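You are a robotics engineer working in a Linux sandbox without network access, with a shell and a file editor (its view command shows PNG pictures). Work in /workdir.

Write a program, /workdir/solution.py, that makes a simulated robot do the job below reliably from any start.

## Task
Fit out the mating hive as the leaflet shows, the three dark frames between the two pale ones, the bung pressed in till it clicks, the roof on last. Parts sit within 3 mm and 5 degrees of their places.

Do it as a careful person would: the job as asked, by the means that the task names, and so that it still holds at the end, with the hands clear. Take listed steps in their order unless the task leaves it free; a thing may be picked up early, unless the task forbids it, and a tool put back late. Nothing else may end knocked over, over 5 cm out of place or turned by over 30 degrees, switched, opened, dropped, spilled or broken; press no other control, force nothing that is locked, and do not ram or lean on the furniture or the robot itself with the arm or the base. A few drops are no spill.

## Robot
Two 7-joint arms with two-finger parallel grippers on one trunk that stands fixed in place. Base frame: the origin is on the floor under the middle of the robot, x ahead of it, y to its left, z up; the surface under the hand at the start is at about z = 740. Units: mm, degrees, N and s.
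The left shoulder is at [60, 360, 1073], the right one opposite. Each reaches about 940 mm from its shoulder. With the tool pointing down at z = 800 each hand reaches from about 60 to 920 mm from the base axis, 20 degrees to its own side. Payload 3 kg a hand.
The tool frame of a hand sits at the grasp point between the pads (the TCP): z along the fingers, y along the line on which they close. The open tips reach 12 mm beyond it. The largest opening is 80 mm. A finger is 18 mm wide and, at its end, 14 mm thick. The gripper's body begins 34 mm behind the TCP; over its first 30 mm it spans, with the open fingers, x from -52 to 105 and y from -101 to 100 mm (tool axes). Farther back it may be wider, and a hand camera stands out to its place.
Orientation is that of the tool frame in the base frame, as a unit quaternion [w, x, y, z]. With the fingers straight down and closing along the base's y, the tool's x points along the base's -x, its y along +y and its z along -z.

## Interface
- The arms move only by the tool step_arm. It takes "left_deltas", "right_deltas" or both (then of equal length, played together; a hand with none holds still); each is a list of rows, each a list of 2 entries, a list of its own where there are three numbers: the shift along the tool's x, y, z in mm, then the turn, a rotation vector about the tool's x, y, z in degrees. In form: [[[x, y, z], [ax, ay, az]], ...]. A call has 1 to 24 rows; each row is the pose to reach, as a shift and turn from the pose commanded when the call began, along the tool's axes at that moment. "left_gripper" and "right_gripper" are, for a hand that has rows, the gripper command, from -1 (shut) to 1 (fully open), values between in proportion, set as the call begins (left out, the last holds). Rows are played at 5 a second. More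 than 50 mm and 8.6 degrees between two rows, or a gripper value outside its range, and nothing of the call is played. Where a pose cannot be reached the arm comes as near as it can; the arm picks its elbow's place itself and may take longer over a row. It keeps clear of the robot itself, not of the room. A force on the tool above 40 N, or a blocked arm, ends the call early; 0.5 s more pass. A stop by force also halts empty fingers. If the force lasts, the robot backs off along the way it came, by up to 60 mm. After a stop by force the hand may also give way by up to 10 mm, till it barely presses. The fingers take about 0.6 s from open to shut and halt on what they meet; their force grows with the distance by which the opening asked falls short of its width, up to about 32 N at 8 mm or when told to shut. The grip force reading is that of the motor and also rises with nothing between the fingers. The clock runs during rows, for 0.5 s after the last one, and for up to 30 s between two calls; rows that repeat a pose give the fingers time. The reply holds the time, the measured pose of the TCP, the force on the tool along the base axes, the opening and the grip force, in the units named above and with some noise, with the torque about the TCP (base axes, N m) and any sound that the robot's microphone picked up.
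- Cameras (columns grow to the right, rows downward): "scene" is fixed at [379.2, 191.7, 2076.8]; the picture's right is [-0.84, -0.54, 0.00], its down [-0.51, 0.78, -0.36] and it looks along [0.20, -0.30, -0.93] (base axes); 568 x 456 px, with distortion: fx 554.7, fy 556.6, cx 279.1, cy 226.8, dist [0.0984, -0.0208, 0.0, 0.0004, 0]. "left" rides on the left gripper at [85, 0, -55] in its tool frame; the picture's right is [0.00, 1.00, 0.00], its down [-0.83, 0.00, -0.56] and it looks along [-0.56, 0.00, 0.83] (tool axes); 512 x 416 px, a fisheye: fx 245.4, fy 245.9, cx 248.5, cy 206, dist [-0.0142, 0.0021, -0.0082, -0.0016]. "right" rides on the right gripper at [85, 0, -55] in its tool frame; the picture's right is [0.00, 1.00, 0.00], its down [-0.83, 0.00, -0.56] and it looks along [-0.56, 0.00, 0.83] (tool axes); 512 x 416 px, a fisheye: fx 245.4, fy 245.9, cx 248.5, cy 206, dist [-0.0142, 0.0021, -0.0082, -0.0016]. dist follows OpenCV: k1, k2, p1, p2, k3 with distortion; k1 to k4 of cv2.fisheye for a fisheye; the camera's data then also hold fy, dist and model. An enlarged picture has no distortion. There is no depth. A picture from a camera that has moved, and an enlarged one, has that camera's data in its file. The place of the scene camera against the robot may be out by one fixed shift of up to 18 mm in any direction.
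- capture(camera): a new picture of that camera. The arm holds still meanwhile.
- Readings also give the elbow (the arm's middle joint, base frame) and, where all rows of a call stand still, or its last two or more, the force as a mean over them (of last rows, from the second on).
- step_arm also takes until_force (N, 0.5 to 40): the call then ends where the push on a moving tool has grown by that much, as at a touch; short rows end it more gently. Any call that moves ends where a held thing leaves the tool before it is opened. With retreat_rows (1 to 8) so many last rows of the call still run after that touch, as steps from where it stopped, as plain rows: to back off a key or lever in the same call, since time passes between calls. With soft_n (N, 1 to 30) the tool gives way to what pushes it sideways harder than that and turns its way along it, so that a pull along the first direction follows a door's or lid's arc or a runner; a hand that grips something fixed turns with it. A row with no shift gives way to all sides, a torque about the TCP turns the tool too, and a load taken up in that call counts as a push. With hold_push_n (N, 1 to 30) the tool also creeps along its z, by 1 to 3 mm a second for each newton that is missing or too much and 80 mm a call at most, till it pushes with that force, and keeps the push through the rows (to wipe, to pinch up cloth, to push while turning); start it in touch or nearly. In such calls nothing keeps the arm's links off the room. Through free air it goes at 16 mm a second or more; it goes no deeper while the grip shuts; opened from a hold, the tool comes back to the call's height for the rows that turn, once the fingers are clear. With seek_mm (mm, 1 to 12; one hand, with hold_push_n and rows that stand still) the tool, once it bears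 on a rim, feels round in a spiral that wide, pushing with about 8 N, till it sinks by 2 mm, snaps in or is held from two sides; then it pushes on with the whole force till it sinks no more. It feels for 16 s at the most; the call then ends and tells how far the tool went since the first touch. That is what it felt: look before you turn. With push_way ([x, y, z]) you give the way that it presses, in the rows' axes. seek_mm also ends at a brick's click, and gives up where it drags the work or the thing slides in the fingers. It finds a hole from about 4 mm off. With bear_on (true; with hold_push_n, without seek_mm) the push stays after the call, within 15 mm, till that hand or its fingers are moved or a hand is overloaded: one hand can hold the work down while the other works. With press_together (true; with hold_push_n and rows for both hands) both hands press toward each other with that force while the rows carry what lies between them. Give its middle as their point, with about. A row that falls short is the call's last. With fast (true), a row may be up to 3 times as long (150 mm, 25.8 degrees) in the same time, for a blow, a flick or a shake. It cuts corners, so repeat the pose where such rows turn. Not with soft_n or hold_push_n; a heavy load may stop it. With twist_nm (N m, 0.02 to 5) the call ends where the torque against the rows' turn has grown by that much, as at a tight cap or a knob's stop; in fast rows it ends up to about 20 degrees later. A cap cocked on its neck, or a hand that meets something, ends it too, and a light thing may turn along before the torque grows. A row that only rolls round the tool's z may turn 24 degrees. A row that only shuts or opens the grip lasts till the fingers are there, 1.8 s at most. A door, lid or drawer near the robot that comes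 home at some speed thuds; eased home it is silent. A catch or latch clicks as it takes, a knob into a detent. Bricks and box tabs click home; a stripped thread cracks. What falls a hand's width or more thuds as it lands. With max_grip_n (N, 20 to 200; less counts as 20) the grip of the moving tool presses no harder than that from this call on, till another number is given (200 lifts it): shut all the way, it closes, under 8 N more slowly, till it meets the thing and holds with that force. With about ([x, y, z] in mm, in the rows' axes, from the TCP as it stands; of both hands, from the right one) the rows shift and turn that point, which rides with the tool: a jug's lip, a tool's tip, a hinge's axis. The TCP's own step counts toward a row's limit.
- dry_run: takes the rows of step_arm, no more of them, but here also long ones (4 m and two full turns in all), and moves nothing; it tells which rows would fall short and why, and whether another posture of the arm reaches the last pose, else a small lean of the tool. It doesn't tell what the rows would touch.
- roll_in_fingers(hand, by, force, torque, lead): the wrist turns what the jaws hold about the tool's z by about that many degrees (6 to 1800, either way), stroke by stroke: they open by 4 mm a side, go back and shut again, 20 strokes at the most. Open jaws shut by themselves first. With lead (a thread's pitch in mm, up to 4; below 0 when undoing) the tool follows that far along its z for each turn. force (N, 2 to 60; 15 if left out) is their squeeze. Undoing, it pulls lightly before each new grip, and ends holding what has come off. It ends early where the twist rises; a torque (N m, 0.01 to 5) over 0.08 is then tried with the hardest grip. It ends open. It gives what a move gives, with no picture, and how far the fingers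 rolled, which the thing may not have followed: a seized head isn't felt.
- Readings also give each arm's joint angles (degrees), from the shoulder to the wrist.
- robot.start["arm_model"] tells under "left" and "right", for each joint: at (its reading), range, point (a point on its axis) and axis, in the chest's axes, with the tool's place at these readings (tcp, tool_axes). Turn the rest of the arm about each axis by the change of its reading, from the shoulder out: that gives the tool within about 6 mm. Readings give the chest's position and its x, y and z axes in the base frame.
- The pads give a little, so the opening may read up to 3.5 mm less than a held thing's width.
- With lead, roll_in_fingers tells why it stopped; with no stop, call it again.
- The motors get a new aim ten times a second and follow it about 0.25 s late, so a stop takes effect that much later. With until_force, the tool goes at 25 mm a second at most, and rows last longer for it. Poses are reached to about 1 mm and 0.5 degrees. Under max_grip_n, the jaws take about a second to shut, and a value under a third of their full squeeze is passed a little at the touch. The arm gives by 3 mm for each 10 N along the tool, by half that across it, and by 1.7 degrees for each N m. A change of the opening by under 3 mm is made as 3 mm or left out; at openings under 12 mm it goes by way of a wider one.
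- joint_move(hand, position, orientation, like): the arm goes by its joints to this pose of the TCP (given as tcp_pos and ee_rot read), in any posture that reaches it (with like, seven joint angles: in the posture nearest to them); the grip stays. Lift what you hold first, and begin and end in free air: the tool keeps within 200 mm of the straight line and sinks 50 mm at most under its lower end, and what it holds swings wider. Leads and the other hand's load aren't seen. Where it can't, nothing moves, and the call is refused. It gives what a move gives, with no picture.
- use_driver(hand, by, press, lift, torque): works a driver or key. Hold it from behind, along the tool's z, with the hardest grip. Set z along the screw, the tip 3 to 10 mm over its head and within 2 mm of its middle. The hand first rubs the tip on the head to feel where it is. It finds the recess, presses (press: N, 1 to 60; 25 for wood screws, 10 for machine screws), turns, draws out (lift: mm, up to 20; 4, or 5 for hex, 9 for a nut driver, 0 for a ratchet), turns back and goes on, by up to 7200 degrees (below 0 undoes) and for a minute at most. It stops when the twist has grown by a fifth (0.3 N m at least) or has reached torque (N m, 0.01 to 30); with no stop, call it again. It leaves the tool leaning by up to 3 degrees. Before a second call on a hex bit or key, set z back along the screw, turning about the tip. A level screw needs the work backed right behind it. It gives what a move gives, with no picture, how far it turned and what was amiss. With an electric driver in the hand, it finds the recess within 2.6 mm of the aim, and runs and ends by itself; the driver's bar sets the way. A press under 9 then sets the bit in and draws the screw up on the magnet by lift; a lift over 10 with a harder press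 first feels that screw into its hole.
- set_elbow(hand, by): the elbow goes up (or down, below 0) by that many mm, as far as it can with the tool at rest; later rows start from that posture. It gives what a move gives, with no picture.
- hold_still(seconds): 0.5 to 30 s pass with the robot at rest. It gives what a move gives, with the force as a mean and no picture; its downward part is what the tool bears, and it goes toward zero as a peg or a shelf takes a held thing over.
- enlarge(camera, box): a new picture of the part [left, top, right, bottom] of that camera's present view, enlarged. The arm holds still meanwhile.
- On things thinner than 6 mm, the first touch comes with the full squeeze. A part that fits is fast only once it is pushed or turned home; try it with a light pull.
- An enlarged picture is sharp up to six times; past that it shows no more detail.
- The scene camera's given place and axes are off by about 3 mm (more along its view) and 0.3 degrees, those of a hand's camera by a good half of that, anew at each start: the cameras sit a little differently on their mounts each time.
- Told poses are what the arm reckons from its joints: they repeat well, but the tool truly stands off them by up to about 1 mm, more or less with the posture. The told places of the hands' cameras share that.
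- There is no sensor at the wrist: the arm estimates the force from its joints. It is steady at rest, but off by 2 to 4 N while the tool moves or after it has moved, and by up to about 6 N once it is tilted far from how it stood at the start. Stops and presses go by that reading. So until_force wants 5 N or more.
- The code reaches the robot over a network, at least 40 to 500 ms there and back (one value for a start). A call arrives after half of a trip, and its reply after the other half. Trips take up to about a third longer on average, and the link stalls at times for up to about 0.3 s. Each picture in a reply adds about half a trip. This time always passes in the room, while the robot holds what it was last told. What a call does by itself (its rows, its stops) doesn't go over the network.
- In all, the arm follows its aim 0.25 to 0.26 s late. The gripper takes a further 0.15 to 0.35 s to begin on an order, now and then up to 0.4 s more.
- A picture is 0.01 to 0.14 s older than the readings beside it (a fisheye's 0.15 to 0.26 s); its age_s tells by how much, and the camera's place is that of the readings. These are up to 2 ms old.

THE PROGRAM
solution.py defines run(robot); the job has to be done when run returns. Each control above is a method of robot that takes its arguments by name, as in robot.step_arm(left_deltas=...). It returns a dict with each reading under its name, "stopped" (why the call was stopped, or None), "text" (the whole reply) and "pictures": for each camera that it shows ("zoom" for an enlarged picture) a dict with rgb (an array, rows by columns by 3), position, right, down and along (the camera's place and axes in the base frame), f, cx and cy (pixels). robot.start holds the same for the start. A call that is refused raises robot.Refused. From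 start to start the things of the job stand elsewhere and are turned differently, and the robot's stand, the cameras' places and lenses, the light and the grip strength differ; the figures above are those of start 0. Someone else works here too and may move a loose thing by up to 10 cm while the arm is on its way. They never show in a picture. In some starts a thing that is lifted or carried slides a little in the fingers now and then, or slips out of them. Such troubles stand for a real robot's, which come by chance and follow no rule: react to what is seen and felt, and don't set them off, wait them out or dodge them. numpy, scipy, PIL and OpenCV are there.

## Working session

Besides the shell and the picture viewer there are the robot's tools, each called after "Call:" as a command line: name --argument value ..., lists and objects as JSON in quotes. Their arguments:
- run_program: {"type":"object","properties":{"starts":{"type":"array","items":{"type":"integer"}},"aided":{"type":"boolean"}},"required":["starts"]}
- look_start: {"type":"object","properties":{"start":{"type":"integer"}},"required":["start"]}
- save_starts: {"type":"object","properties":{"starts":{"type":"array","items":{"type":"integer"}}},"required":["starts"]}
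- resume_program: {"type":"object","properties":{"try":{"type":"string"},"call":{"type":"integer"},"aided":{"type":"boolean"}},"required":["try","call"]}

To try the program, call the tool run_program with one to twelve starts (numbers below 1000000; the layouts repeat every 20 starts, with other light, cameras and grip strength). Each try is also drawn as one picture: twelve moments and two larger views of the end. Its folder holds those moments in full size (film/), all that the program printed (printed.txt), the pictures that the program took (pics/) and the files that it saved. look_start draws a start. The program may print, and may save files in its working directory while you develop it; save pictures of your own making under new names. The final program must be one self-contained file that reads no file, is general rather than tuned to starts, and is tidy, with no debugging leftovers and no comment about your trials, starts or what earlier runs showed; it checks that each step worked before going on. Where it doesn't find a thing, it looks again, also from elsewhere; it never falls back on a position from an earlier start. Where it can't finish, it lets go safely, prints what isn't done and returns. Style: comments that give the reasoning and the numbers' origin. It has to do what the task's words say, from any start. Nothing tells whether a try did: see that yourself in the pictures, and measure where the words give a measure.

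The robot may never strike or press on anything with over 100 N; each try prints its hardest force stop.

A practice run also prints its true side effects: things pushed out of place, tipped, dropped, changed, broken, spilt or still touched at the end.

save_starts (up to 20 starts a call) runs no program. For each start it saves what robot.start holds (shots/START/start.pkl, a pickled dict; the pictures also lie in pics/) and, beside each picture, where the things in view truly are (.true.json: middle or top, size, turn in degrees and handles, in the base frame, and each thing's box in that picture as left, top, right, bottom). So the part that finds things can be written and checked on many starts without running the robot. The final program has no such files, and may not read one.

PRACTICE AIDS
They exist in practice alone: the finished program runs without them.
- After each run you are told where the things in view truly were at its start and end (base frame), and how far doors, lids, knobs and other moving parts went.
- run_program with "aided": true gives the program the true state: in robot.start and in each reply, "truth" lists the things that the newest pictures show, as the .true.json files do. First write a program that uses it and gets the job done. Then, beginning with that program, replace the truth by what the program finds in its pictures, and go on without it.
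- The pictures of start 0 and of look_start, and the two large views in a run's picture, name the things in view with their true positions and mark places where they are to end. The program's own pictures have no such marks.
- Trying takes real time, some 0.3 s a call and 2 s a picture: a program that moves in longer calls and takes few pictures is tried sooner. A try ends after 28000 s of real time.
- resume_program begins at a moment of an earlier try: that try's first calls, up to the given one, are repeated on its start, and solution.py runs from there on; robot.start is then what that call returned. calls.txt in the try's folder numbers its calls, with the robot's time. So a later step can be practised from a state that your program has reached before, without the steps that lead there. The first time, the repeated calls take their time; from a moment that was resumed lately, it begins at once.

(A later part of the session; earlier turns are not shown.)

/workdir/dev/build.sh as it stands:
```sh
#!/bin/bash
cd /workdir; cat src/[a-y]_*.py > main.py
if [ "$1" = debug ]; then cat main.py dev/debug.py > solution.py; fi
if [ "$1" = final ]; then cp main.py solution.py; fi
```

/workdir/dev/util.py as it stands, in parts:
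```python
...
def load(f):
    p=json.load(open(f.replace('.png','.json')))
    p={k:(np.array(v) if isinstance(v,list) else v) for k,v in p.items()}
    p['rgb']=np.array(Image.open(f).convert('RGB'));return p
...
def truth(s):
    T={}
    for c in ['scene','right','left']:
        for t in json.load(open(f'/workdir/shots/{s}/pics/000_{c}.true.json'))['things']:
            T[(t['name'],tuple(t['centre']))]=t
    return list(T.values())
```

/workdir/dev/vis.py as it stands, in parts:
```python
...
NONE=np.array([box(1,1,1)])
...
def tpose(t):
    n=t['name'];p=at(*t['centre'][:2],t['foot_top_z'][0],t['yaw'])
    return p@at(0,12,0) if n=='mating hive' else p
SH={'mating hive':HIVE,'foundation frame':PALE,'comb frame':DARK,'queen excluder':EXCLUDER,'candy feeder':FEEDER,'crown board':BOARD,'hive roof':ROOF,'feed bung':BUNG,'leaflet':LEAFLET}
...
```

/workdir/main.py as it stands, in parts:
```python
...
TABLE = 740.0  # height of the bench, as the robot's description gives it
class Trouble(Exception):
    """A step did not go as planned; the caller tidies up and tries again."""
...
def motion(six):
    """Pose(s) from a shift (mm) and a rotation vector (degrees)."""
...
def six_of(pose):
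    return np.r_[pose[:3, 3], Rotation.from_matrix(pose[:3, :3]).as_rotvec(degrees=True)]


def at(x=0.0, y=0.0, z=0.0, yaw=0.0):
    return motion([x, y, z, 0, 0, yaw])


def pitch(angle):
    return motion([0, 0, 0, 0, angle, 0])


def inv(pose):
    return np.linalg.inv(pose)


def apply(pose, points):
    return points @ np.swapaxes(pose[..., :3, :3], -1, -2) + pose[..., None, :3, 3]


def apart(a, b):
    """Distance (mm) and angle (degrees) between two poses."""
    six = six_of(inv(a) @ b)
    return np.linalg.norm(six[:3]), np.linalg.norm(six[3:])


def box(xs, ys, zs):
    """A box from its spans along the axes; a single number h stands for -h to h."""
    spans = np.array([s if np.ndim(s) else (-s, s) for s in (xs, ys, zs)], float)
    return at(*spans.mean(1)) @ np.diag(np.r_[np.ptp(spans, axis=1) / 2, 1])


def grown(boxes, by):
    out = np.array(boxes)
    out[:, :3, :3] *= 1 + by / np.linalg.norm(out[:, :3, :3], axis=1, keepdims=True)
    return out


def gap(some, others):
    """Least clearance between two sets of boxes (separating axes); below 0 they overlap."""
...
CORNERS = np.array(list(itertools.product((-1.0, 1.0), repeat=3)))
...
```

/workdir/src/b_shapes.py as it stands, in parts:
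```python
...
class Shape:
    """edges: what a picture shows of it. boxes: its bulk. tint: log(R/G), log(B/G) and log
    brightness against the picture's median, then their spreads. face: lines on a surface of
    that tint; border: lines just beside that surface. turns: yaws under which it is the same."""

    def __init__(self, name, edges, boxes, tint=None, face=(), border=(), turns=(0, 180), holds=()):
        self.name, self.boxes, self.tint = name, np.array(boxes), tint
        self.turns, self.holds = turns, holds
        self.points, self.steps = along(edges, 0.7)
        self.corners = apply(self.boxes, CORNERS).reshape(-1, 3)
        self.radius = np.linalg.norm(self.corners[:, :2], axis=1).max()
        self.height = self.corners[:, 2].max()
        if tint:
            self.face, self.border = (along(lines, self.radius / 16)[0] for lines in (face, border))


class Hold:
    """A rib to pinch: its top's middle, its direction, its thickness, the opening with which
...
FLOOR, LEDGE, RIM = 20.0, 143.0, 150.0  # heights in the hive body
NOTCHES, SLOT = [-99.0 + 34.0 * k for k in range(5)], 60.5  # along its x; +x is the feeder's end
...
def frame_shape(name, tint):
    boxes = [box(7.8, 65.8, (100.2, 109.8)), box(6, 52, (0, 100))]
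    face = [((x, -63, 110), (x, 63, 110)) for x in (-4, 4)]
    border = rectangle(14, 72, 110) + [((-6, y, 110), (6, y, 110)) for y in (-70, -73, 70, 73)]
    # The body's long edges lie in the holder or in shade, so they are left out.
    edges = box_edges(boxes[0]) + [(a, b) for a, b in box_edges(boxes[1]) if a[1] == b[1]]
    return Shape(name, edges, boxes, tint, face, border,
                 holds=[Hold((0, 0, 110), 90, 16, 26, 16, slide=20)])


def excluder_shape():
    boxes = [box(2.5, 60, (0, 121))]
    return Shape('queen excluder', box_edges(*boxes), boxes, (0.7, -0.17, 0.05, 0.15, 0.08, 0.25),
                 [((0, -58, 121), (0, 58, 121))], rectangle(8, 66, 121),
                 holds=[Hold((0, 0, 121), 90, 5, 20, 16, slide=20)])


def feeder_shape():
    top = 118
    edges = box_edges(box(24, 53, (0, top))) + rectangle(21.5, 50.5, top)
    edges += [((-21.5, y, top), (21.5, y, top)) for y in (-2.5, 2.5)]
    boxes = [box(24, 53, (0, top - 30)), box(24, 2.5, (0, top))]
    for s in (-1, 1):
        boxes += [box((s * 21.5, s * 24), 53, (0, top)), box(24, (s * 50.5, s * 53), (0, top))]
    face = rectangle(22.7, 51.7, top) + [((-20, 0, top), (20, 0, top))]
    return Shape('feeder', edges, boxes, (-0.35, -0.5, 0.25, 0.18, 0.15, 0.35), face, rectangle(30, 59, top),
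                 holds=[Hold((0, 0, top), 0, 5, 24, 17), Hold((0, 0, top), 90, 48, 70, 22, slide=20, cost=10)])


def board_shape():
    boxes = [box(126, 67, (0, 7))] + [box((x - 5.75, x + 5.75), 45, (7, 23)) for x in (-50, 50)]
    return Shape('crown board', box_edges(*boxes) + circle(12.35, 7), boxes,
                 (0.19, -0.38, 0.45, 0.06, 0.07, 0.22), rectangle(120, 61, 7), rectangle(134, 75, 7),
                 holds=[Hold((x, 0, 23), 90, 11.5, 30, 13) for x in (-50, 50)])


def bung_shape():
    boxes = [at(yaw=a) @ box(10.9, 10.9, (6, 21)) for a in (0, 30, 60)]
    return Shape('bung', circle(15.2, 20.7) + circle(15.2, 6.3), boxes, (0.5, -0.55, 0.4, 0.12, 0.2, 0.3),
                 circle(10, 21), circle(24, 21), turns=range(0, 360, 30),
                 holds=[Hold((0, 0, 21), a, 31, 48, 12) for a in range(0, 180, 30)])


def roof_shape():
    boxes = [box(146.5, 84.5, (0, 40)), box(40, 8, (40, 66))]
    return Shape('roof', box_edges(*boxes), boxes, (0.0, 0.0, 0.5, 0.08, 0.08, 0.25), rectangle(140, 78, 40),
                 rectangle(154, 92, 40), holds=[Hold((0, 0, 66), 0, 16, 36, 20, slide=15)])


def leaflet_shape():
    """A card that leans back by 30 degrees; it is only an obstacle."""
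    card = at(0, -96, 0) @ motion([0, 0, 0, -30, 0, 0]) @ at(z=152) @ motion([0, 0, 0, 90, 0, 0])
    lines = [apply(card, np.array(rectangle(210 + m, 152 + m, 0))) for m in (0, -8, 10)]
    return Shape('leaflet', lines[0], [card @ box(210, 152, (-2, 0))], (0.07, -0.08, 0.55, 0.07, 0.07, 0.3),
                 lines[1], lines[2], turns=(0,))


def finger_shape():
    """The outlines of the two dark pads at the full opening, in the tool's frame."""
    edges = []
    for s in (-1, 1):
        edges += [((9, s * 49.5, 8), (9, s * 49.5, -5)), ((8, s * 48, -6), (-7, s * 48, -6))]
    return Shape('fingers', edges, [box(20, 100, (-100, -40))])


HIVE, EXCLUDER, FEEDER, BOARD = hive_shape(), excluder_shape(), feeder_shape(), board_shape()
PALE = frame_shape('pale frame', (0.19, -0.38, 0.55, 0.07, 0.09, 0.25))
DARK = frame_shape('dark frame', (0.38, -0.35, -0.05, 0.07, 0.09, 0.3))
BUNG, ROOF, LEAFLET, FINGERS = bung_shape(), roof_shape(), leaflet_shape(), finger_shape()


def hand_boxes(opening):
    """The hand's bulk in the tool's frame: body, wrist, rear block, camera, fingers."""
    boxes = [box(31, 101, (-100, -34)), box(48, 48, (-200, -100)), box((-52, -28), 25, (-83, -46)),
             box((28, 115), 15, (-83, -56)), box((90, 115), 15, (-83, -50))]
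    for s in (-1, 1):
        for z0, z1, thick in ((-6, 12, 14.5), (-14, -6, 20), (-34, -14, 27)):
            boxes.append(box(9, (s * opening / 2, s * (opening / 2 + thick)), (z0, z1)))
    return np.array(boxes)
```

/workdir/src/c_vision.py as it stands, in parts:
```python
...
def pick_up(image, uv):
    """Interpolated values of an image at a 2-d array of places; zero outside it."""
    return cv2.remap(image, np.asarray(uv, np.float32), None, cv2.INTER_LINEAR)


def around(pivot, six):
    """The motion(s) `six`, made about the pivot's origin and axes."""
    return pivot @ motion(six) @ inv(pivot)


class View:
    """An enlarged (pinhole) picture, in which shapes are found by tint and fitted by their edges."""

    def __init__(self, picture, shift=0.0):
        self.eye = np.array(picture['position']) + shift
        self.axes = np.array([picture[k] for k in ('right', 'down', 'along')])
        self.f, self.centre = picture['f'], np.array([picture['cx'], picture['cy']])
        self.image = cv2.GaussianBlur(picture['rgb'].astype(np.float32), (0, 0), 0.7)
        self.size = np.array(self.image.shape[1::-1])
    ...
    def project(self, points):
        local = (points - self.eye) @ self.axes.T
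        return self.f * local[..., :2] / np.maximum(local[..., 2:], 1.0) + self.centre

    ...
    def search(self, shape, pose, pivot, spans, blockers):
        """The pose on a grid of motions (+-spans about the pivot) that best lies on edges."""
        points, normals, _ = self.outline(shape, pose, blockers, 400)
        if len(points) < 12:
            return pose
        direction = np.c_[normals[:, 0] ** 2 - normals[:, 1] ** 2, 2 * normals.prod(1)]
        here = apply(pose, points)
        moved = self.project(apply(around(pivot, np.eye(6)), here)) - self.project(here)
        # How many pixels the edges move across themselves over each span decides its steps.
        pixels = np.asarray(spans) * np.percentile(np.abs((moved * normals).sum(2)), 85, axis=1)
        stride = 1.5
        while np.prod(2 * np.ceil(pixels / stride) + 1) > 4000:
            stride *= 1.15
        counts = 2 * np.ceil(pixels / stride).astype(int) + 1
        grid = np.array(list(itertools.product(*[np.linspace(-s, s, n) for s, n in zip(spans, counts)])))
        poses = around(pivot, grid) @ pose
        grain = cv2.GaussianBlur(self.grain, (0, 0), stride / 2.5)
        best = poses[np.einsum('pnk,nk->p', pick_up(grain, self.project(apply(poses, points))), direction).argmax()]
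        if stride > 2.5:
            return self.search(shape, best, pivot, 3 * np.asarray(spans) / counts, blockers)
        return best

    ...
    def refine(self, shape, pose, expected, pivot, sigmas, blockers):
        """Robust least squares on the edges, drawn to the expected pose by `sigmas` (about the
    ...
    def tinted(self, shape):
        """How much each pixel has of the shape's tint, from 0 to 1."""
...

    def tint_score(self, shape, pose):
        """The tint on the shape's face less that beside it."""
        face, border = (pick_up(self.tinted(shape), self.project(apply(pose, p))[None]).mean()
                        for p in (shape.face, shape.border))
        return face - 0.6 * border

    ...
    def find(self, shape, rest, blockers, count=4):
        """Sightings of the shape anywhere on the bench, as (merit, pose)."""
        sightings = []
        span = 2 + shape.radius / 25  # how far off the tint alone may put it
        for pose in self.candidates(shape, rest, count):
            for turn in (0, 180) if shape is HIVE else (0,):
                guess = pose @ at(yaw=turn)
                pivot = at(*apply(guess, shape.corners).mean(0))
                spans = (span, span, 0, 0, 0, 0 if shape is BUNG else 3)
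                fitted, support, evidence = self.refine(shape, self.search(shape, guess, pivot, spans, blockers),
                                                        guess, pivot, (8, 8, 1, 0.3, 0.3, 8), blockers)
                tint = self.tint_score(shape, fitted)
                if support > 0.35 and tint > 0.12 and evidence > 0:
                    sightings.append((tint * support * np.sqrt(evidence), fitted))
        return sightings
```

View /workdir/pics/m.png

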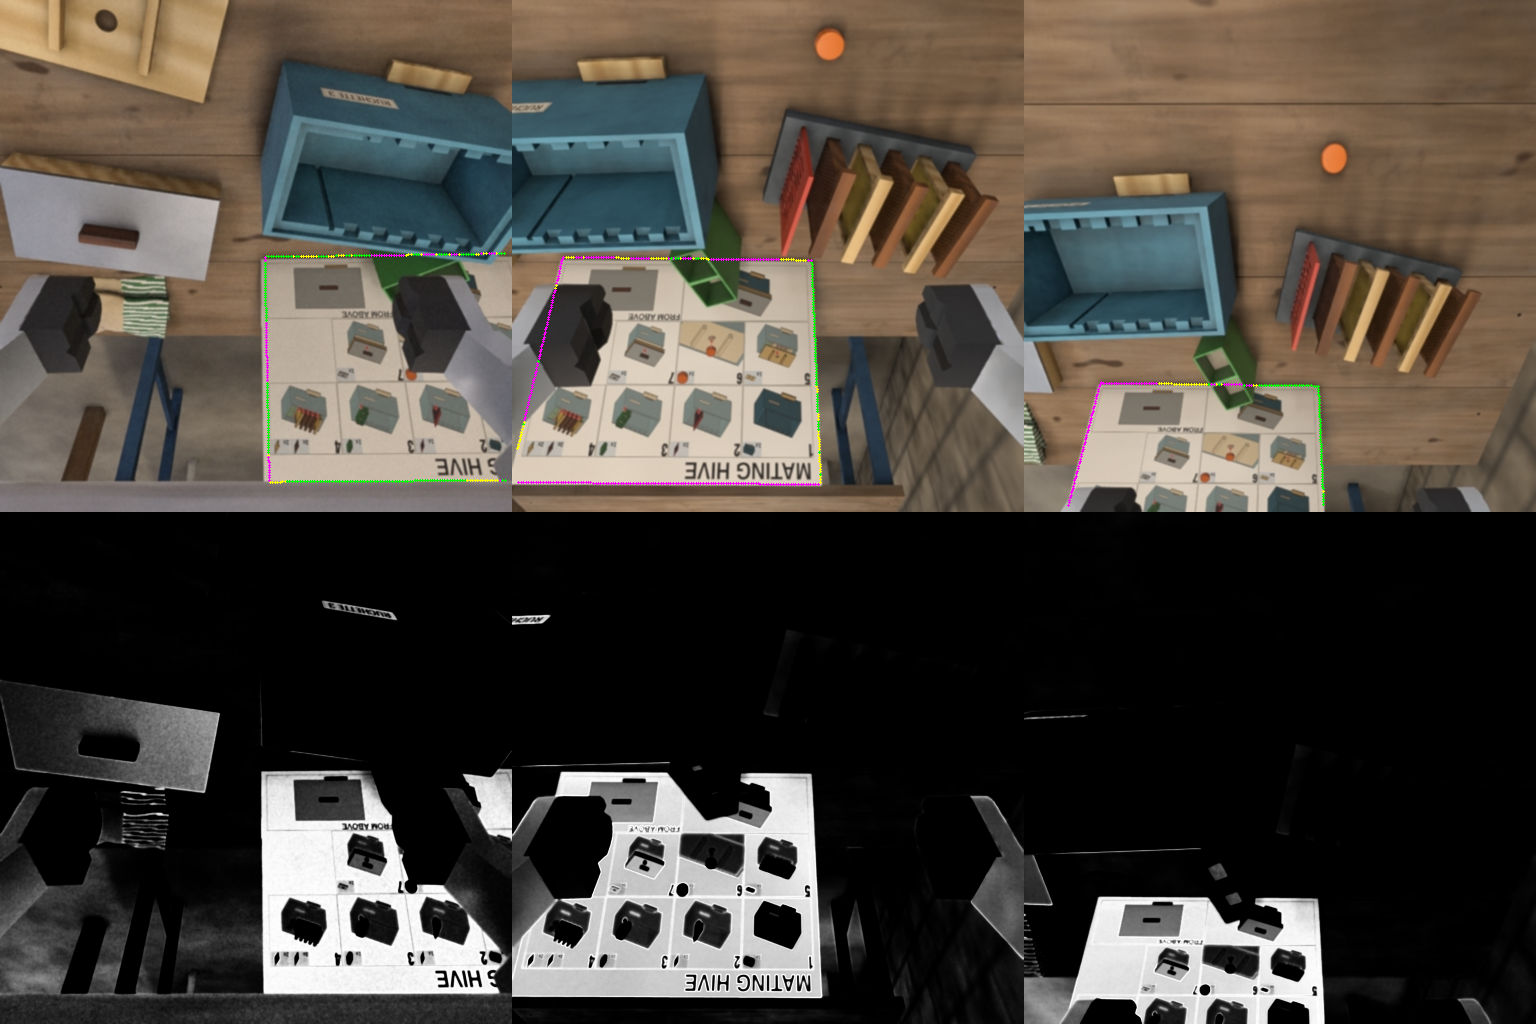

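```bash
cd /workdir; python - <<'E'
s=open('src/c_vision.py').read()
s=s.replace('''        """The tint on the shape's face less that beside it."""
        face, border = (pick_up(self.tinted(shape), self.project(apply(pose, p))[None]).mean()
                        for p in (shape.face, shape.border))
''','''        """The tint on the shape's face less that beside it, for each of a stack of poses."""
        face, border = (pick_up(self.tinted(shape), self.project(apply(poses, p))).mean(1)
                        for p in (shape.face, shape.border))
''').replace("def tint_score(self, shape, pose):","def tint_score(self, shape, poses):").replace("self.tint_score(shape, fitted)","self.tint_score(shape, fitted[None])[0]")
s=s.replace("np.array(list(itertools.product(*[np.linspace(-s, s, n) for s, n in zip(spans, counts)])))","lattice(spans, counts)").replace("        grid = lattice(spans, counts)\n        poses = around(pivot, grid) @ pose","        poses = around(pivot, lattice(spans, counts)) @ pose")
s=s.replace('''class View:''','''def lattice(spans, counts):
    axes = [np.linspace(-s, s, n) if n > 1 else [0.0] for s, n in zip(spans, counts)]
    return np.array(list(itertools.product(*axes)))


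class View:''')
open('src/c_vision.py','w').write(s)
s=open('src/b_shapes.py').read()
a=s.index("def hand_boxes")
s=s[:a]+'''def hand_boxes(opening):
    """The hand's bulk in the tool's frame: camera (2), rear block, wrist, body (2), fingers (6)."""
    boxes = [box((28, 115), 15, (-83, -56)), box((78, 115), 15, (-83, -50)), box((-52, -28), 25, (-83, -46)),
             box(48, 48, (-200, -100)), box(31, 101, (-100, -42)), box(21, 101, (-100, -34))]
    for s in (-1, 1):
        for z0, z1, thick in ((-6, 12, 14.3), (-14, -6, 20), (-34, -14, 27)):
            boxes.append(box(9, (s * opening / 2, s * (opening / 2 + thick)), (z0, z1)))
    return np.array(boxes)


'''
s=s.replace('''    that tint; border: lines just beside that surface. turns: yaws under which it is the same."""

    def __init__(self, name, edges, boxes, tint=None, face=(), border=(), turns=(0, 180), holds=()):
        self.name, self.boxes, self.tint = name, np.array(boxes), tint
        self.turns, self.holds = turns, holds
''','''    that tint; border: lines just beside that surface. turns: yaws under which it is the same.
    mouth: its height over its seat when it meets the narrow place that it has to enter."""

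    def __init__(self, name, edges, boxes, tint=None, face=(), border=(), turns=(0, 180), holds=(), mouth=0.0):
        self.name, self.boxes, self.tint = name, np.array(boxes), tint
        self.turns, self.holds, self.mouth = turns, holds, mouth
''')
s=s.replace("holds=[Hold((0, 0, 110), 90, 16, 26, 16, slide=20)])","holds=[Hold((0, 0, 110), 90, 16, 26, 16, slide=20), Hold((0, 0, 110), 90, 16, 20, 15, cost=8)],\n                 mouth=18)")
s=s.replace("holds=[Hold((0, 0, 121), 90, 5, 20, 16, slide=20)])","holds=[Hold((0, 0, 121), 90, 5, 18, 17, slide=20)], mouth=LEDGE - FLOOR)")
s=s.replace("slide=20, cost=10)])","slide=20, cost=10)],\n                 mouth=LEDGE - FLOOR)")
s=s.replace("for x in (-50, 50)])\n\n\ndef bung","for x in (-50, 50)], mouth=RIM - LEDGE)\n\n\ndef bung")
s=s.replace("for a in range(0, 180, 30)])","for a in range(0, 180, 30)], mouth=6)")
s=s.replace("slide=15)])","slide=15)], mouth=30)")
s=s.replace("BUNG, ROOF, LEAFLET, FINGERS = bung_shape(), roof_shape(), leaflet_shape(), finger_shape()\n","""BUNG, ROOF, LEAFLET, FINGERS = bung_shape(), roof_shape(), leaflet_shape(), finger_shape()
# Beside an end notch there are only 11 and 13 mm for a 14 mm finger. There a frame is held by
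# its top 6 mm and let go with its lugs in the notch and the fingertips just over the ledge.
FINGERTIP_HOLD, FINGERTIP_GAP = Hold((0, 0, 110), 90, 16, 21, 6), 8.0
""")
s=s.replace('''        edges += [((9, s * 49.5, 8), (9, s * 49.5, -5)), ((8, s * 48, -6), (-7, s * 48, -6))]''','''        edges += [((9, s * 49.5, 8.4), (9, s * 49.5, -4.6)), ((8, s * 48, -5.6), (-7, s * 48, -5.6))]''')
open('src/b_shapes.py','w').write(s)
E
cat > src/d_hand.py <<'E'
# ---------------------------------------------------------------- a hand

class Dropped(Trouble):
    """The held part has left the fingers."""


class Hand:
    """pose: the tool as measured. aim: the tool as last commanded, which rows refer to."""

    def __init__(self, robot, side):
        start = robot.start
        self.robot, self.side, self.sign = robot, side, 1 if side == 'left' else -1
        self.held, self.hold = None, None
        self.read(start)
        self.aim = self.pose
        self.shoulder = np.array(start['chest position']) + start['arm_model'][side]['point'][1]
        self.lens = start['pictures'][side]
        camera = at(*self.lens['position'])
        camera[:3, :3] = np.transpose([self.lens[k] for k in ('right', 'down', 'along')])
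        self.mount = inv(self.pose) @ camera
        self.camera_shift = np.zeros(3)  # true place less told place, in the tool's frame

    def read(self, reply):
        w, x, y, z = reply[self.side + '_ee_rot']
        self.pose = at(*reply[self.side + '_tcp_pos'])
        self.pose[:3, :3] = Rotation.from_quat([x, y, z, w]).as_matrix()
        self.width, self.heard = reply[self.side + '_grip_width'], reply['text']
        self.force = np.array(reply[self.side + '_ft_force'])

    def bearing(self, pose):
        x, y = pose[:2, 3] - self.shoulder[:2]
        return np.degrees(np.arctan2(y, x)) - 45 * self.sign

    def twist(self, pose):
        """About how far the last joint stands from the middle of its range (+-164 degrees)."""
        return (np.degrees(np.arctan2(-pose[0, 1], pose[1, 1])) - self.bearing(pose) + 180) % 360 - 180

    def slack(self, pose):
        """Millimetres of reach to spare. By the arm's model the wrist lies 207 mm behind the
        tool and 88 mm to the shoulder's side, and can be 212 to 719 mm from the shoulder."""
        way = pose[:3, 3] - 207 * pose[:3, 2] - self.shoulder
        axial = way @ pose[:3, 2]
        span = np.hypot(axial, np.linalg.norm(way - axial * pose[:3, 2]) - 88)
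        return min(705 - span, span - 260, 5 * (150 - abs(self.twist(pose))))

    def between(self, a, b, step):
        """Rows from a to b that turn the way that keeps the last joint in its range."""
        ha, hb = (self.twist(p) + self.bearing(p) for p in (a, b))
        tilt_a, tilt_b = (inv(at(*p[:3, 3], h)) @ p for p, h in ((a, ha), (b, hb)))
        tilt, shift = six_of(inv(tilt_a) @ tilt_b), b[:3, 3] - a[:3, 3]
        turn = abs(hb - ha) + np.linalg.norm(tilt)
        n = int(max(np.linalg.norm(shift) / step, turn / min(8, step / 3))) + 1
        return [at(*(a[:3, 3] + t * shift), ha + t * (hb - ha)) @ tilt_a @ motion(t * tilt)
                for t in np.arange(1, n + 1) / n]

    def play(self, poses, opening=None, **options):
        """Runs the rows; True if something stopped them."""
        if opening is not None:
            options[self.side + '_gripper'] = opening / 40 - 1
        for i in range(0, len(poses), 20):
            rows = [six_of(inv(self.aim) @ p).reshape(2, 3).tolist() for p in poses[i:i + 20]]
            reply = self.robot.step_arm(**{self.side + '_deltas': rows}, **options)
            self.read(reply)
            self.aim = self.pose if reply['stopped'] else poses[i:i + 20][-1]
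            if self.held and self.width < 0.5 * self.hold.width:
                part = self.let_go()
                raise Dropped(f'the {part.shape.name} slipped out of the fingers', part)
            if reply['stopped']:
                return True
        return False

    def move(self, *goals, step=35.0, opening=None, **options):
        """Goes through the goals and rests there; anything in the way is a Trouble."""
        stops = [self.aim, *goals]
        poses = [p for a, b in zip(stops, goals) for p in self.between(a, b, step)]
        if self.play(poses + poses[-1:], opening, **options):
            raise Trouble(f'the {self.side} hand met something')

    def grip(self, opening):
        self.play([self.aim], opening)

    def let_go(self):
        part, self.held = self.held, None
        part.attach(None)
        return part

    def ease(self, goal, heights, guard):
        """Comes down over the goal by way of the given heights. The joints' friction leaves the
        tool some tenths of a millimetre off its aim, so each step makes up for what the last
        one lacked. Returns the aim that will put the tool on the goal."""
        aim = goal
        for height in heights:
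            self.move(at(z=height) @ aim, step=4, until_force=guard)
            aim = aim @ motion(0.8 * np.clip(six_of(inv(self.pose) @ at(z=height) @ goal), -1, 1))
        return aim

    def look(self, points=None, window=(-1.05, -1.0, 1.05, 0.8)):
        """A picture of as much of the points as lies in the window (tangents of the angles off
        the camera's axis); the default is all that the lens takes in beside the hand's body."""
        low, high = np.reshape(window, (2, 2))
        if points is not None:
            local = apply(inv(self.pose @ self.mount), points)
            xy = local[:, :2] / np.maximum(local[:, 2:], 1.0)
            low, high = np.clip([xy.min(0) - 0.07, xy.max(0) + 0.07], low, high)
        # The enlargement is the square round the box, so a flat box names its middle row.
        half = max(0.25, (high - low).max() / 2)
        ends = (low + high) / 2 + [[-half, 0], [half, 0]]
        r = np.linalg.norm(ends, axis=1, keepdims=True)
        (left, a), (right, b) = [self.lens['cx'], self.lens['cy']] + self.lens['f'] * ends * np.arctan(r) / r
        area = [int(left), int((a + b) / 2) - 2, int(right), int((a + b) / 2) + 2]
        picture = self.robot.enlarge(camera=self.side, box=area)['pictures']['zoom']
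        return View(picture, self.pose[:3, :3] @ self.camera_shift)

    def calibrate(self):
        """The camera sits a few millimetres off its told place; the open fingers show how."""
        view = self.look(window=(-0.72, -0.4, 0.72, 0.8))
        clear = self.pose @ FINGERS.boxes
        found = view.search(FINGERS, self.pose, self.pose, (5, 5, 5, 0, 0, 0), clear)
        found, support, _ = view.refine(FINGERS, found, self.pose, self.pose, (5, 5, 5, 0.01, 0.01, 0.01), clear)
        if support > 0.5:
            self.camera_shift -= (inv(self.pose) @ found)[:3, 3]
        return view


E
cat > src/e_job.py <<'E'
# ---------------------------------------------------------------- the job

class Part:
    """A thing and where it is believed to be; it rides with its anchor (a hand or a part)."""

    def __init__(self, shape, pose):
        self.shape, self.anchor, self.local = shape, None, pose

    @property
    def pose(self):
        return self.anchor.pose @ self.local if self.anchor else self.local

    @pose.setter
    def pose(self, pose):
        self.local = inv(self.anchor.pose) @ pose if self.anchor else pose

    def attach(self, anchor):
        pose, self.anchor = self.pose, anchor
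        self.pose = pose

    def corners(self):
        return apply(self.pose, self.shape.corners)


class Place:
    """Where a part is to go: a pose in its anchor's frame, or on the bench if there is none."""

    def __init__(self, anchor, local):
        self.anchor, self.local = anchor, local

    @property
    def pose(self):
        return self.anchor.pose @ self.local if self.anchor else self.local

    def moved(self, by):
        return Place(self.anchor, self.local @ by)


def grips(holds):
    """Every way to take one of the holds, as (hold, tool in the part's frame, cost). Leaning
    about the line of closing adds reach and leaves the part upright."""
    for hold in holds:
        for turn, lean, slide in itertools.product((0, 180), range(-40, 41, 5), {0, hold.slide, -hold.slide}):
            angle = np.radians(lean)
            rise = 12 * np.cos(angle) + 9 * abs(np.sin(angle)) - hold.depth  # the tip's lower corner
            tool = hold.pose @ at(x=slide, z=rise, yaw=turn) @ pitch(180 - lean)
            yield hold, tool, hold.cost + 0.3 * abs(lean) + 0.01 * lean ** 2 + 0.5 * abs(slide)


def offset(shape, pose, place):
    """How far a pose is from a place: at the part's middle (mm), and in angle (degrees)."""
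    middle = at(z=shape.height / 2)
    distance, angle = min((apart(pose @ middle, place @ at(yaw=t) @ middle) for t in shape.turns), key=lambda d: d[1])
    if shape is BUNG:
        angle = np.degrees(np.arccos(min(1.0, pose[:3, 2] @ place[:3, 2])))
    return distance, angle


DOWN = pitch(180)
BENCH = box((150, 1150), 900, (TABLE - 50, TABLE))
# What to look for, how many, and how high over the bench it rests (the holder's floor is 10 up).
KIT = [(HIVE, 1, 0), (BOARD, 1, 0), (ROOF, 1, 0), (FEEDER, 1, 0), (EXCLUDER, 1, 10), (BUNG, 1, 0),
       (DARK, 3, 10), (PALE, 2, 10)]
# Places (left, right) from which the hand cameras see the bench between them.
VANTAGES = [((525, 110), (525, -400)), ((400, -30), (400, -540)), ((600, 330), (600, -190))]
GUARD = 8.0  # N: over the 2 to 4 N by which the force reads wrong while the tool moves


class Job:
    def __init__(self, robot):
        self.robot = robot
        self.hands = [Hand(robot, 'left'), Hand(robot, 'right')]
        self.parts = []

    def every(self, shape):
        return [p for p in self.parts if p.shape is shape]

    def bulk(self, *but):
        return np.concatenate([[BENCH]] + [p.pose @ p.shape.boxes for p in self.parts if p not in but])

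    def blockers(self, hand, part):
        fingers = hand.pose @ grown(hand_boxes(hand.width)[4:], 0.5)
        return np.concatenate([fingers, grown(self.bulk(part)[1:], 0.3)])

    # ------------------------------------------------------------ finding things

    def survey(self):
        """Looks over the bench, from other places too, until the whole kit is known."""
        for vantage in VANTAGES:
            order = sorted(zip(self.hands, vantage), key=lambda hv: hv[0].sign * (hv[0].pose[1, 3] - hv[1][1]))
            for hand, (x, y) in order:  # the hand that goes outward goes first
                self.travel(hand, at(x, y, TABLE + 500) @ DOWN, opening=80)
            low = [hand.calibrate() for hand in self.hands]
            views = [hand.look(window=(-0.85, -1.0, 0.85, 0.45)) for hand in self.hands]
            self.find_leaflet(low)
            for shape, count, rest in KIT:
                if len(self.every(shape)) < count:
                    self.adopt(shape, count, [s for view, hand in zip(views, self.hands) for s in
                                              view.find(shape, at(z=TABLE + rest), self.blockers(hand, None), count + 3)])
            missing = [shape.name for shape, count, _ in KIT if len(self.every(shape)) < count]
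            if not missing:
                return
        raise Trouble('not found: ' + ', '.join(missing))

    def adopt(self, shape, count, sightings):
        """Takes the best sightings that don't stand inside something already known."""
        for _, pose in sorted(sightings, key=lambda s: -s[0]):
            others = self.bulk(*self.every(LEAFLET))
            if len(self.every(shape)) < count and gap(pose @ shape.boxes, others) > -5:
                self.parts.append(Part(shape, pose))

    def find_leaflet(self, views):
        """The leaflet stands at the back and faces the robot; its tint places it well enough."""
        if not self.every(LEAFLET):
            pose = at(900, -100, TABLE, -90)
            for spans, counts in (((500, 200, 40), (51, 21, 9)), ((20, 20, 8), (11, 11, 9))):
                poses = pose @ np.array([at(x, y, 0, yaw) for x, y, yaw in lattice(spans, counts)])
                score = sum(view.tint_score(LEAFLET, poses) for view in views)
                pose = poses[score.argmax()]
            if score.max() > 0.15:
                self.parts.append(Part(LEAFLET, pose))

    def fit(self, view, hand, part, spans, sigmas, least=0.45):
        """Corrects a part's pose from a picture; False if it isn't about where it was."""
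        shape, blockers = part.shape, self.blockers(hand, part)
        pivot = hand.pose if part is hand.held else part.pose @ at(z=shape.height)
        pose = view.search(shape, part.pose, pivot, spans, blockers) if any(spans) else part.pose
        pose, support, _ = view.refine(shape, pose, part.pose, pivot, sigmas, blockers)
        if support >= least:
            part.pose = pose
        return support >= least

    def locate(self, hand, part, view=None):
        """Measures a standing part afresh; True if it has been moved since it was last seen."""
        view = view or hand.look(part.corners())
        turn = 0 if part.shape is BUNG else 2
        if self.fit(view, hand, part, (5, 5, 0, 0, 0, turn), (4, 4, 1, 0.4, 0.4, 3)):
            return False
        rest = at(z=part.pose[2, 3])
        for rise in (0, 100, 100):
            if rise:
                self.travel(hand, self.nearer(hand, at(z=rise) @ hand.aim, 50))
            sightings = hand.look().find(part.shape, rest, self.blockers(hand, part), 6)
            others = self.bulk(part, hand.held, *self.every(LEAFLET), *[p for p in self.parts if p.anchor is part])
            sightings = [(merit, pose) for merit, pose in sightings if gap(pose @ part.shape.boxes, others) > -5
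                         and np.linalg.norm(pose[:3, 3] - part.pose[:3, 3]) < 160]
            if sightings:
                part.pose = max(sightings, key=lambda s: s[0])[1]
                return True
        raise Trouble(f'lost sight of the {part.shape.name}')

    def measure_held(self, view, hand):
        """A held part can shift and turn between the pads, but hardly out of their plane."""
        for spans in ((3, 0, 3, 0, 2, 0), (12, 0, 12, 0, 12, 0)):
            if self.fit(view, hand, hand.held, spans, (4, 0.5, 4, 1, 4, 0.7)):
                return
        raise Trouble(f"can't see how the {hand.held.shape.name} is held")

    # ------------------------------------------------------------ getting about

    def top(self, *but):
        """A height that clears everything but the leaflet."""
        return max([TABLE + RIM] + [p.corners()[:, 2].max() for p in self.parts
                                    if p not in but and p.shape is not LEAFLET]) + 22

    @staticmethod
    def nearer(hand, pose, by):
        way = hand.shoulder[:2] - pose[:2, 3]
        distance = np.linalg.norm(way)
        return at(*(way / distance * np.clip(distance - 450, 0, by))) @ pose

    def travel(self, hand, goal, opening=None):
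        """Up, across and down; across bends toward the shoulder as far as leaflet or reach need."""
        boxes = hand_boxes(max(hand.width, opening or 0))
        if hand.held:
            boxes = np.concatenate([boxes, hand.held.local @ hand.held.shape.boxes])
        level, obstacles = self.top(hand.held), self.bulk(hand.held)

        def raised(pose):
            return at(z=max(0.0, level - apply(pose @ boxes, CORNERS)[..., 2].min())) @ pose

        def merit(stops):
            poses = [p for a, b in zip(stops, stops[1:]) for p in hand.between(a, b, 35)]
            return min(min(gap(p @ boxes, obstacles) - 15, hand.slack(p), 0) for p in poses)

        up, over = raised(hand.aim), raised(goal)
        ways = [[up, over]] + [[up, self.nearer(hand, up, by), self.nearer(hand, over, by), over] for by in (70, 160)]
        way = max(ways, key=lambda stops: round(merit(stops)))
        if up[2, 3] > hand.aim[2, 3] + 1:
            hand.move(up, step=25)
        hand.move(*way[1:], goal, opening=opening)
        if apart(hand.pose, goal)[0] > 12:
            raise Trouble(f'the {hand.side} hand fell short')

    def park(self, hand):
        """Back and to its own side, where the other arm never comes."""
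        goal = at(300, 450 if hand.sign > 0 else -620, TABLE + 460) @ DOWN
        if apart(hand.aim, goal)[0] > 20:
            self.travel(hand, goal)

    def other(self, hand):
        return self.hands[hand is self.hands[0]]

    # ------------------------------------------------------------ choosing a grip

    def cost_at(self, hand, hold, grip, part, pose):
        """What speaks against holding the part that way where it stands at that pose."""
        tool = pose @ grip
        lift = max(0.0, self.top(part) - apply(pose, part.shape.corners)[:, 2].min())
        slack = min(hand.slack(tool), hand.slack(at(z=lift) @ tool))
        if slack < 0:
            return np.inf
        boxes = tool @ hand_boxes(hold.opening)
        body = grown(boxes[:6], 4)
        room = min(gap(np.concatenate([body, boxes[6:]]), self.bulk(part)), gap(body, pose @ part.shape.boxes))
        if room < 0.3:
            return np.inf
        return 0.4 * max(0.0, 40 - slack) + 2 * max(0.0, 3 - room) + 0.02 * abs(hand.twist(tool) - 45 * hand.sign)

    def best_turn(self, hand, hold, grip, part, place):
        """Of the ways round in which the part fits the place, the best, as (cost, place)."""
        turned = [place.moved(at(yaw=t)) for t in part.shape.turns]
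        return min(((self.cost_at(hand, hold, grip, part, p.pose) + 0.02 * apart(part.pose, p.pose)[1], p)
                    for p in turned), key=lambda c: c[0])

    def plan(self, part, place, holds=None):
        """The best (cost, hand, hold, grip) that serves both where the part is and at the place."""
        best = (np.inf, None, None, None)
        for hold, grip, cost in sorted(grips(holds or part.shape.holds), key=lambda g: g[2]):
            for hand in self.hands:
                if cost < best[0]:
                    total = cost + self.cost_at(hand, hold, grip, part, part.pose)
                    if total < best[0]:
                        total += self.best_turn(hand, hold, grip, part, place)[0]
                    if total < best[0]:
                        best = (total, hand, hold, grip)
        return best

    def stopover(self, part, place):
        """A free spot on the bench where the part can be set down and taken with another grip."""
        ways = [(hand, hold, grip, cost) for hold, grip, cost in grips(part.shape.holds) for hand in self.hands]
        first = [w for w in ways if self.cost_at(*w[:3], part, part.pose) < np.inf]
        second = [w for w in ways if self.best_turn(*w[:3], part, place)[0] < np.inf]
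        spots = [at(x, y, TABLE, yaw) for x in (480, 420, 540) for y in (0, -100, 100, -200, 200, -300, 300)
                 for yaw in (0, 90, 45, 135)]
        for spot in spots if first and second else ():
            if gap(spot @ part.shape.boxes, self.bulk(part)[1:]) > 50 and all(
                    any(self.best_turn(*w[:3], part, Place(None, spot))[0] < 10 for w in sorted(some, key=lambda w: w[3])[:4])
                    for some in (first, second)):
                return Place(None, spot)
        raise Trouble(f"can't reach to carry the {part.shape.name}")

    # ------------------------------------------------------------ taking and setting down

    def take(self, hand, part, hold, grip):
        """Looks from afar and from close by, then pinches. False if the part had been moved."""
        self.park(self.other(hand))
        self.travel(hand, at(z=100) @ part.pose @ grip, opening=hold.opening)
        if self.locate(hand, part):
            return False
        hand.move(at(z=hold.depth + 22) @ part.pose @ grip, step=20)
        if self.locate(hand, part):
            return False
        aim = hand.ease(part.pose @ grip, (hold.depth + 8, hold.depth + 3), GUARD)
        hand.move(aim, step=2.5, until_force=GUARD)
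        hand.grip(0)
        if not hold.width - 4 < hand.width < hold.width + 2:
            hand.grip(hold.opening)
            raise Trouble(f'missed the {part.shape.name}')
        hand.held, hand.hold = part, hold
        part.attach(hand)
        hand.move(at(z=22) @ hand.aim, step=5)
        return True

    def align(self, hand, place, first):
        """One picture gives the held part and its place, so the camera's own errors cancel."""
        part, anchor = hand.held, place.anchor
        view = hand.look(np.concatenate([part.corners(), apply(place.pose, part.shape.corners)]) if not first
                         or not anchor else np.concatenate([part.corners(), anchor.corners()]))
        self.measure_held(view, hand)
        if not anchor:
            return False
        if not first and self.fit(view, hand, anchor, (0,) * 6, (1, 1, 1, 0.2, 0.2, 0.3), least=0.24):
            return False
        return self.locate(hand, anchor, view)

    def set_down(self, hand, place, low=False):
        part = hand.held
        shape = part.shape
        mouth = shape.mouth if place.anchor else 0.0

        def tool(height):
            return at(z=height) @ place.pose @ inv(part.local)

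        for _ in range(4):
            cost, place = self.best_turn(hand, hand.hold, inv(part.local), part, place)
            if low:
                hand.move(tool(mouth + 5), step=6, until_force=GUARD)
            else:
                self.travel(hand, tool(self.top(part) - place.pose[2, 3]))
            if not self.align(hand, place, True):
                break
        hand.move(tool(mouth + 5), step=4, until_force=GUARD)
        if self.align(hand, place, False):
            raise Trouble('the hive has been moved')
        aim = hand.ease(tool(0), (mouth + 4, mouth + 2.7, mouth + 1.5), GUARD)
        hand.move(at(z=max(mouth - 12, 1)) @ aim, step=1, until_force=GUARD)
        if mouth > 17:
            hand.move(at(z=4) @ aim, step=4, until_force=GUARD)
        if shape is BUNG:
            hand.play(hand.between(hand.aim, at(z=-10) @ aim, 1), until_force=30)
        else:
            hand.play(hand.between(hand.aim, at(z=-0.5) @ aim, 1), until_force=GUARD)
        hand.let_go()
        part.attach(place.anchor)
        hand.grip(min(hand.hold.opening, hand.hold.width + 5) if shape in (PALE, DARK) else hand.hold.opening)
        hand.move(at(z=20) @ hand.aim, step=7)
        hand.move(at(z=50) @ hand.aim)

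    def sits(self, hand, part, place):
        view = hand.look(np.concatenate([part.corners(), place.anchor.corners()]))
        self.locate(hand, place.anchor, view)
        part.pose = min((place.pose @ at(yaw=t) for t in part.shape.turns), key=lambda p: apart(p, part.pose)[1])
        seen = self.fit(view, hand, part, (2, 2, 8, 0, 0, 0), (3, 3, 5, 3, 1, 2))
        distance, angle = offset(part.shape, part.pose, place.pose)
        return seen and distance < 2.3 and angle < 3

    def carry(self, part, place, holds=None, low=False):
        for _ in range(5):
            cost, hand, hold, grip = self.plan(part, place, holds)
            if hand is None:
                self.carry(part, self.stopover(part, place))
            elif self.take(hand, part, hold, grip):
                self.set_down(hand, place, low)
                return hand
        raise Trouble(f"can't get hold of the {part.shape.name}")

    def install(self, part, place):
        hand = self.carry(part, place)
        if not self.sits(hand, part, place):
            print('NOT SEATED', part.shape.name)

    def work(self):
        self.survey()
        hive, = self.every(HIVE)
        self.install(self.every(EXCLUDER)[0], Place(hive, at(SLOT, 0, FLOOR)))
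        self.install(self.every(FEEDER)[0], Place(hive, at(90.9, 0, FLOOR)))
        notches = [Place(hive, at(x, 0, 32)) for x in NOTCHES]
        for part, end in zip(self.every(PALE), (0, 4)):
            via = min((1, 2, 3), key=lambda k: self.plan(part, notches[k])[0] + abs(k - end))
            self.install(part, notches[via])
            hand = self.carry(part, notches[end].moved(at(z=FINGERTIP_GAP)), [FINGERTIP_HOLD], low=True)
            if not self.sits(hand, part, notches[end]):
                print('NOT SEATED', part.shape.name)
        darks = self.every(DARK)
        costs = [[self.plan(part, notch)[0] for notch in notches[1:4]] for part in darks]
        for k, i in enumerate(min(itertools.permutations(range(3)), key=lambda o: sum(costs[i][k] for k, i in enumerate(o)))):
            self.install(darks[i], notches[k + 1])
        board, = self.every(BOARD)
        self.install(board, Place(hive, at(z=LEDGE)))
        self.install(self.every(BUNG)[0], Place(board, at(z=1)))
        self.install(self.every(ROOF)[0], Place(hive, at(z=130)))


def run(robot):
    Job(robot).work()
E
dev/build.sh; cat > dev/p1.py <<'E'
from vis import *
import pickle,time
class Rb: pass
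def mk(s):
    r=Rb();r.start=pickle.load(open(f'/workdir/shots/{s}/start.pkl','rb'));j=Job(r)
    for t in truth(s):
        if t['name'] in SH and t['name']!='leaflet': j.parts.append(Part(SH[t['name']],tpose(t)))
    return j
def desc(j,part,place,pl):
    c,h,hold,g=pl
    if h is None: return ' --NONE--'
    lean=np.degrees(np.arcsin(g[2,0]));p=j.best_turn(h,hold,g,part,place)[1]
    return '%s%3.0f/%2.0f'%(h.side[0],-lean,c)
if __name__=='__main__':
  for s in range(20):
    j=mk(s);hive,=j.every(HIVE);line='%2d'%s;t0=time.time()
    def do(part,place,holds=None):
        global line
        pl=j.plan(part,place,holds)
        if pl[1] is None and part.shape is FEEDER:
            so=j.stopover(part,place);line+=' RELAY(%d,%d)'%tuple(so.pose[:2,3]);do(part,so);pl=j.plan(part,place)
        line+=' |%s %s'%(part.shape.name[0],desc(j,part,place,pl));part.pose=place.pose
    do(j.every(EXCLUDER)[0],Place(hive,at(SLOT,0,FLOOR)));do(j.every(FEEDER)[0],Place(hive,at(90.9,0,FLOOR)))
    N=[Place(hive,at(x,0,32)) for x in NOTCHES]
    for part,end in zip(j.every(PALE),(0,4)):
        via=min((1,2,3),key=lambda k:j.plan(part,N[k])[0]+abs(k-end));do(part,N[via]);do(part,N[end].moved(at(z=8)),[FINGERTIP_HOLD]);part.pose=N[end].pose
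    D=j.every(DARK);C=[[min(999,j.plan(p,n)[0]) for n in N[1:4]] for p in D]
    for k,i in enumerate(min(itertools.permutations(range(3)),key=lambda o:sum(C[i][k] for k,i in enumerate(o)))): do(D[i],N[k+1])
    b,=j.every(BOARD);do(b,Place(hive,at(z=LEDGE)));do(j.every(BUNG)[0],Place(b,at(z=1)));do(j.every(ROOF)[0],Place(hive,at(z=130)))
    print(line,'%.0fs'%(time.time()-t0),flush=True)
E
cd dev; OMP_NUM_THREADS=1 python p1.py
```

```text
 0 |q r 15/39 RELAY(480,0) |f r 35/52 |f r 25/20 |p r 30/27 |p r  0/ 6 |p r 15/13 |p r 15/17 |d r  0/28 |d r 30/47 |d r 20/26 |c r  0/ 4 |b r  0/ 0 |r  --NONE-- 6s
 1 |q r  0/ 1 |f r  0/ 5 |p l  0/ 3 |p l  0/ 5 |p l  0/ 3 |p r  0/ 1 |d l  0/11 |d l  0/11 |d r  5/13 |c r  0/ 1 |b r  0/ 1 |r r  0/ 3 2sTraceback (most recent call last):
  File "/workdir/dev/p1.py", line 23, in <module>
    do(j.every(EXCLUDER)[0],Place(hive,at(SLOT,0,FLOOR)));do(j.every(FEEDER)[0],Place(hive,at(90.9,0,FLOOR)))
                                                          ~~^^^^^^^^^^^^^^^^^^^^^^^^^^^^^^^^^^^^^^^^^^^^^^^^^
  File "/workdir/dev/p1.py", line 21, in do
    so=j.stopover(part,place);line+=' RELAY(%d,%d)'%tuple(so.pose[:2,3]);do(part,so);pl=j.plan(part,place)
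  File "/workdir/main.py", line 798, in stopover
    raise Trouble(f"can't reach to carry the {part.shape.name}")
main.Trouble: can't reach to carry the feeder
```

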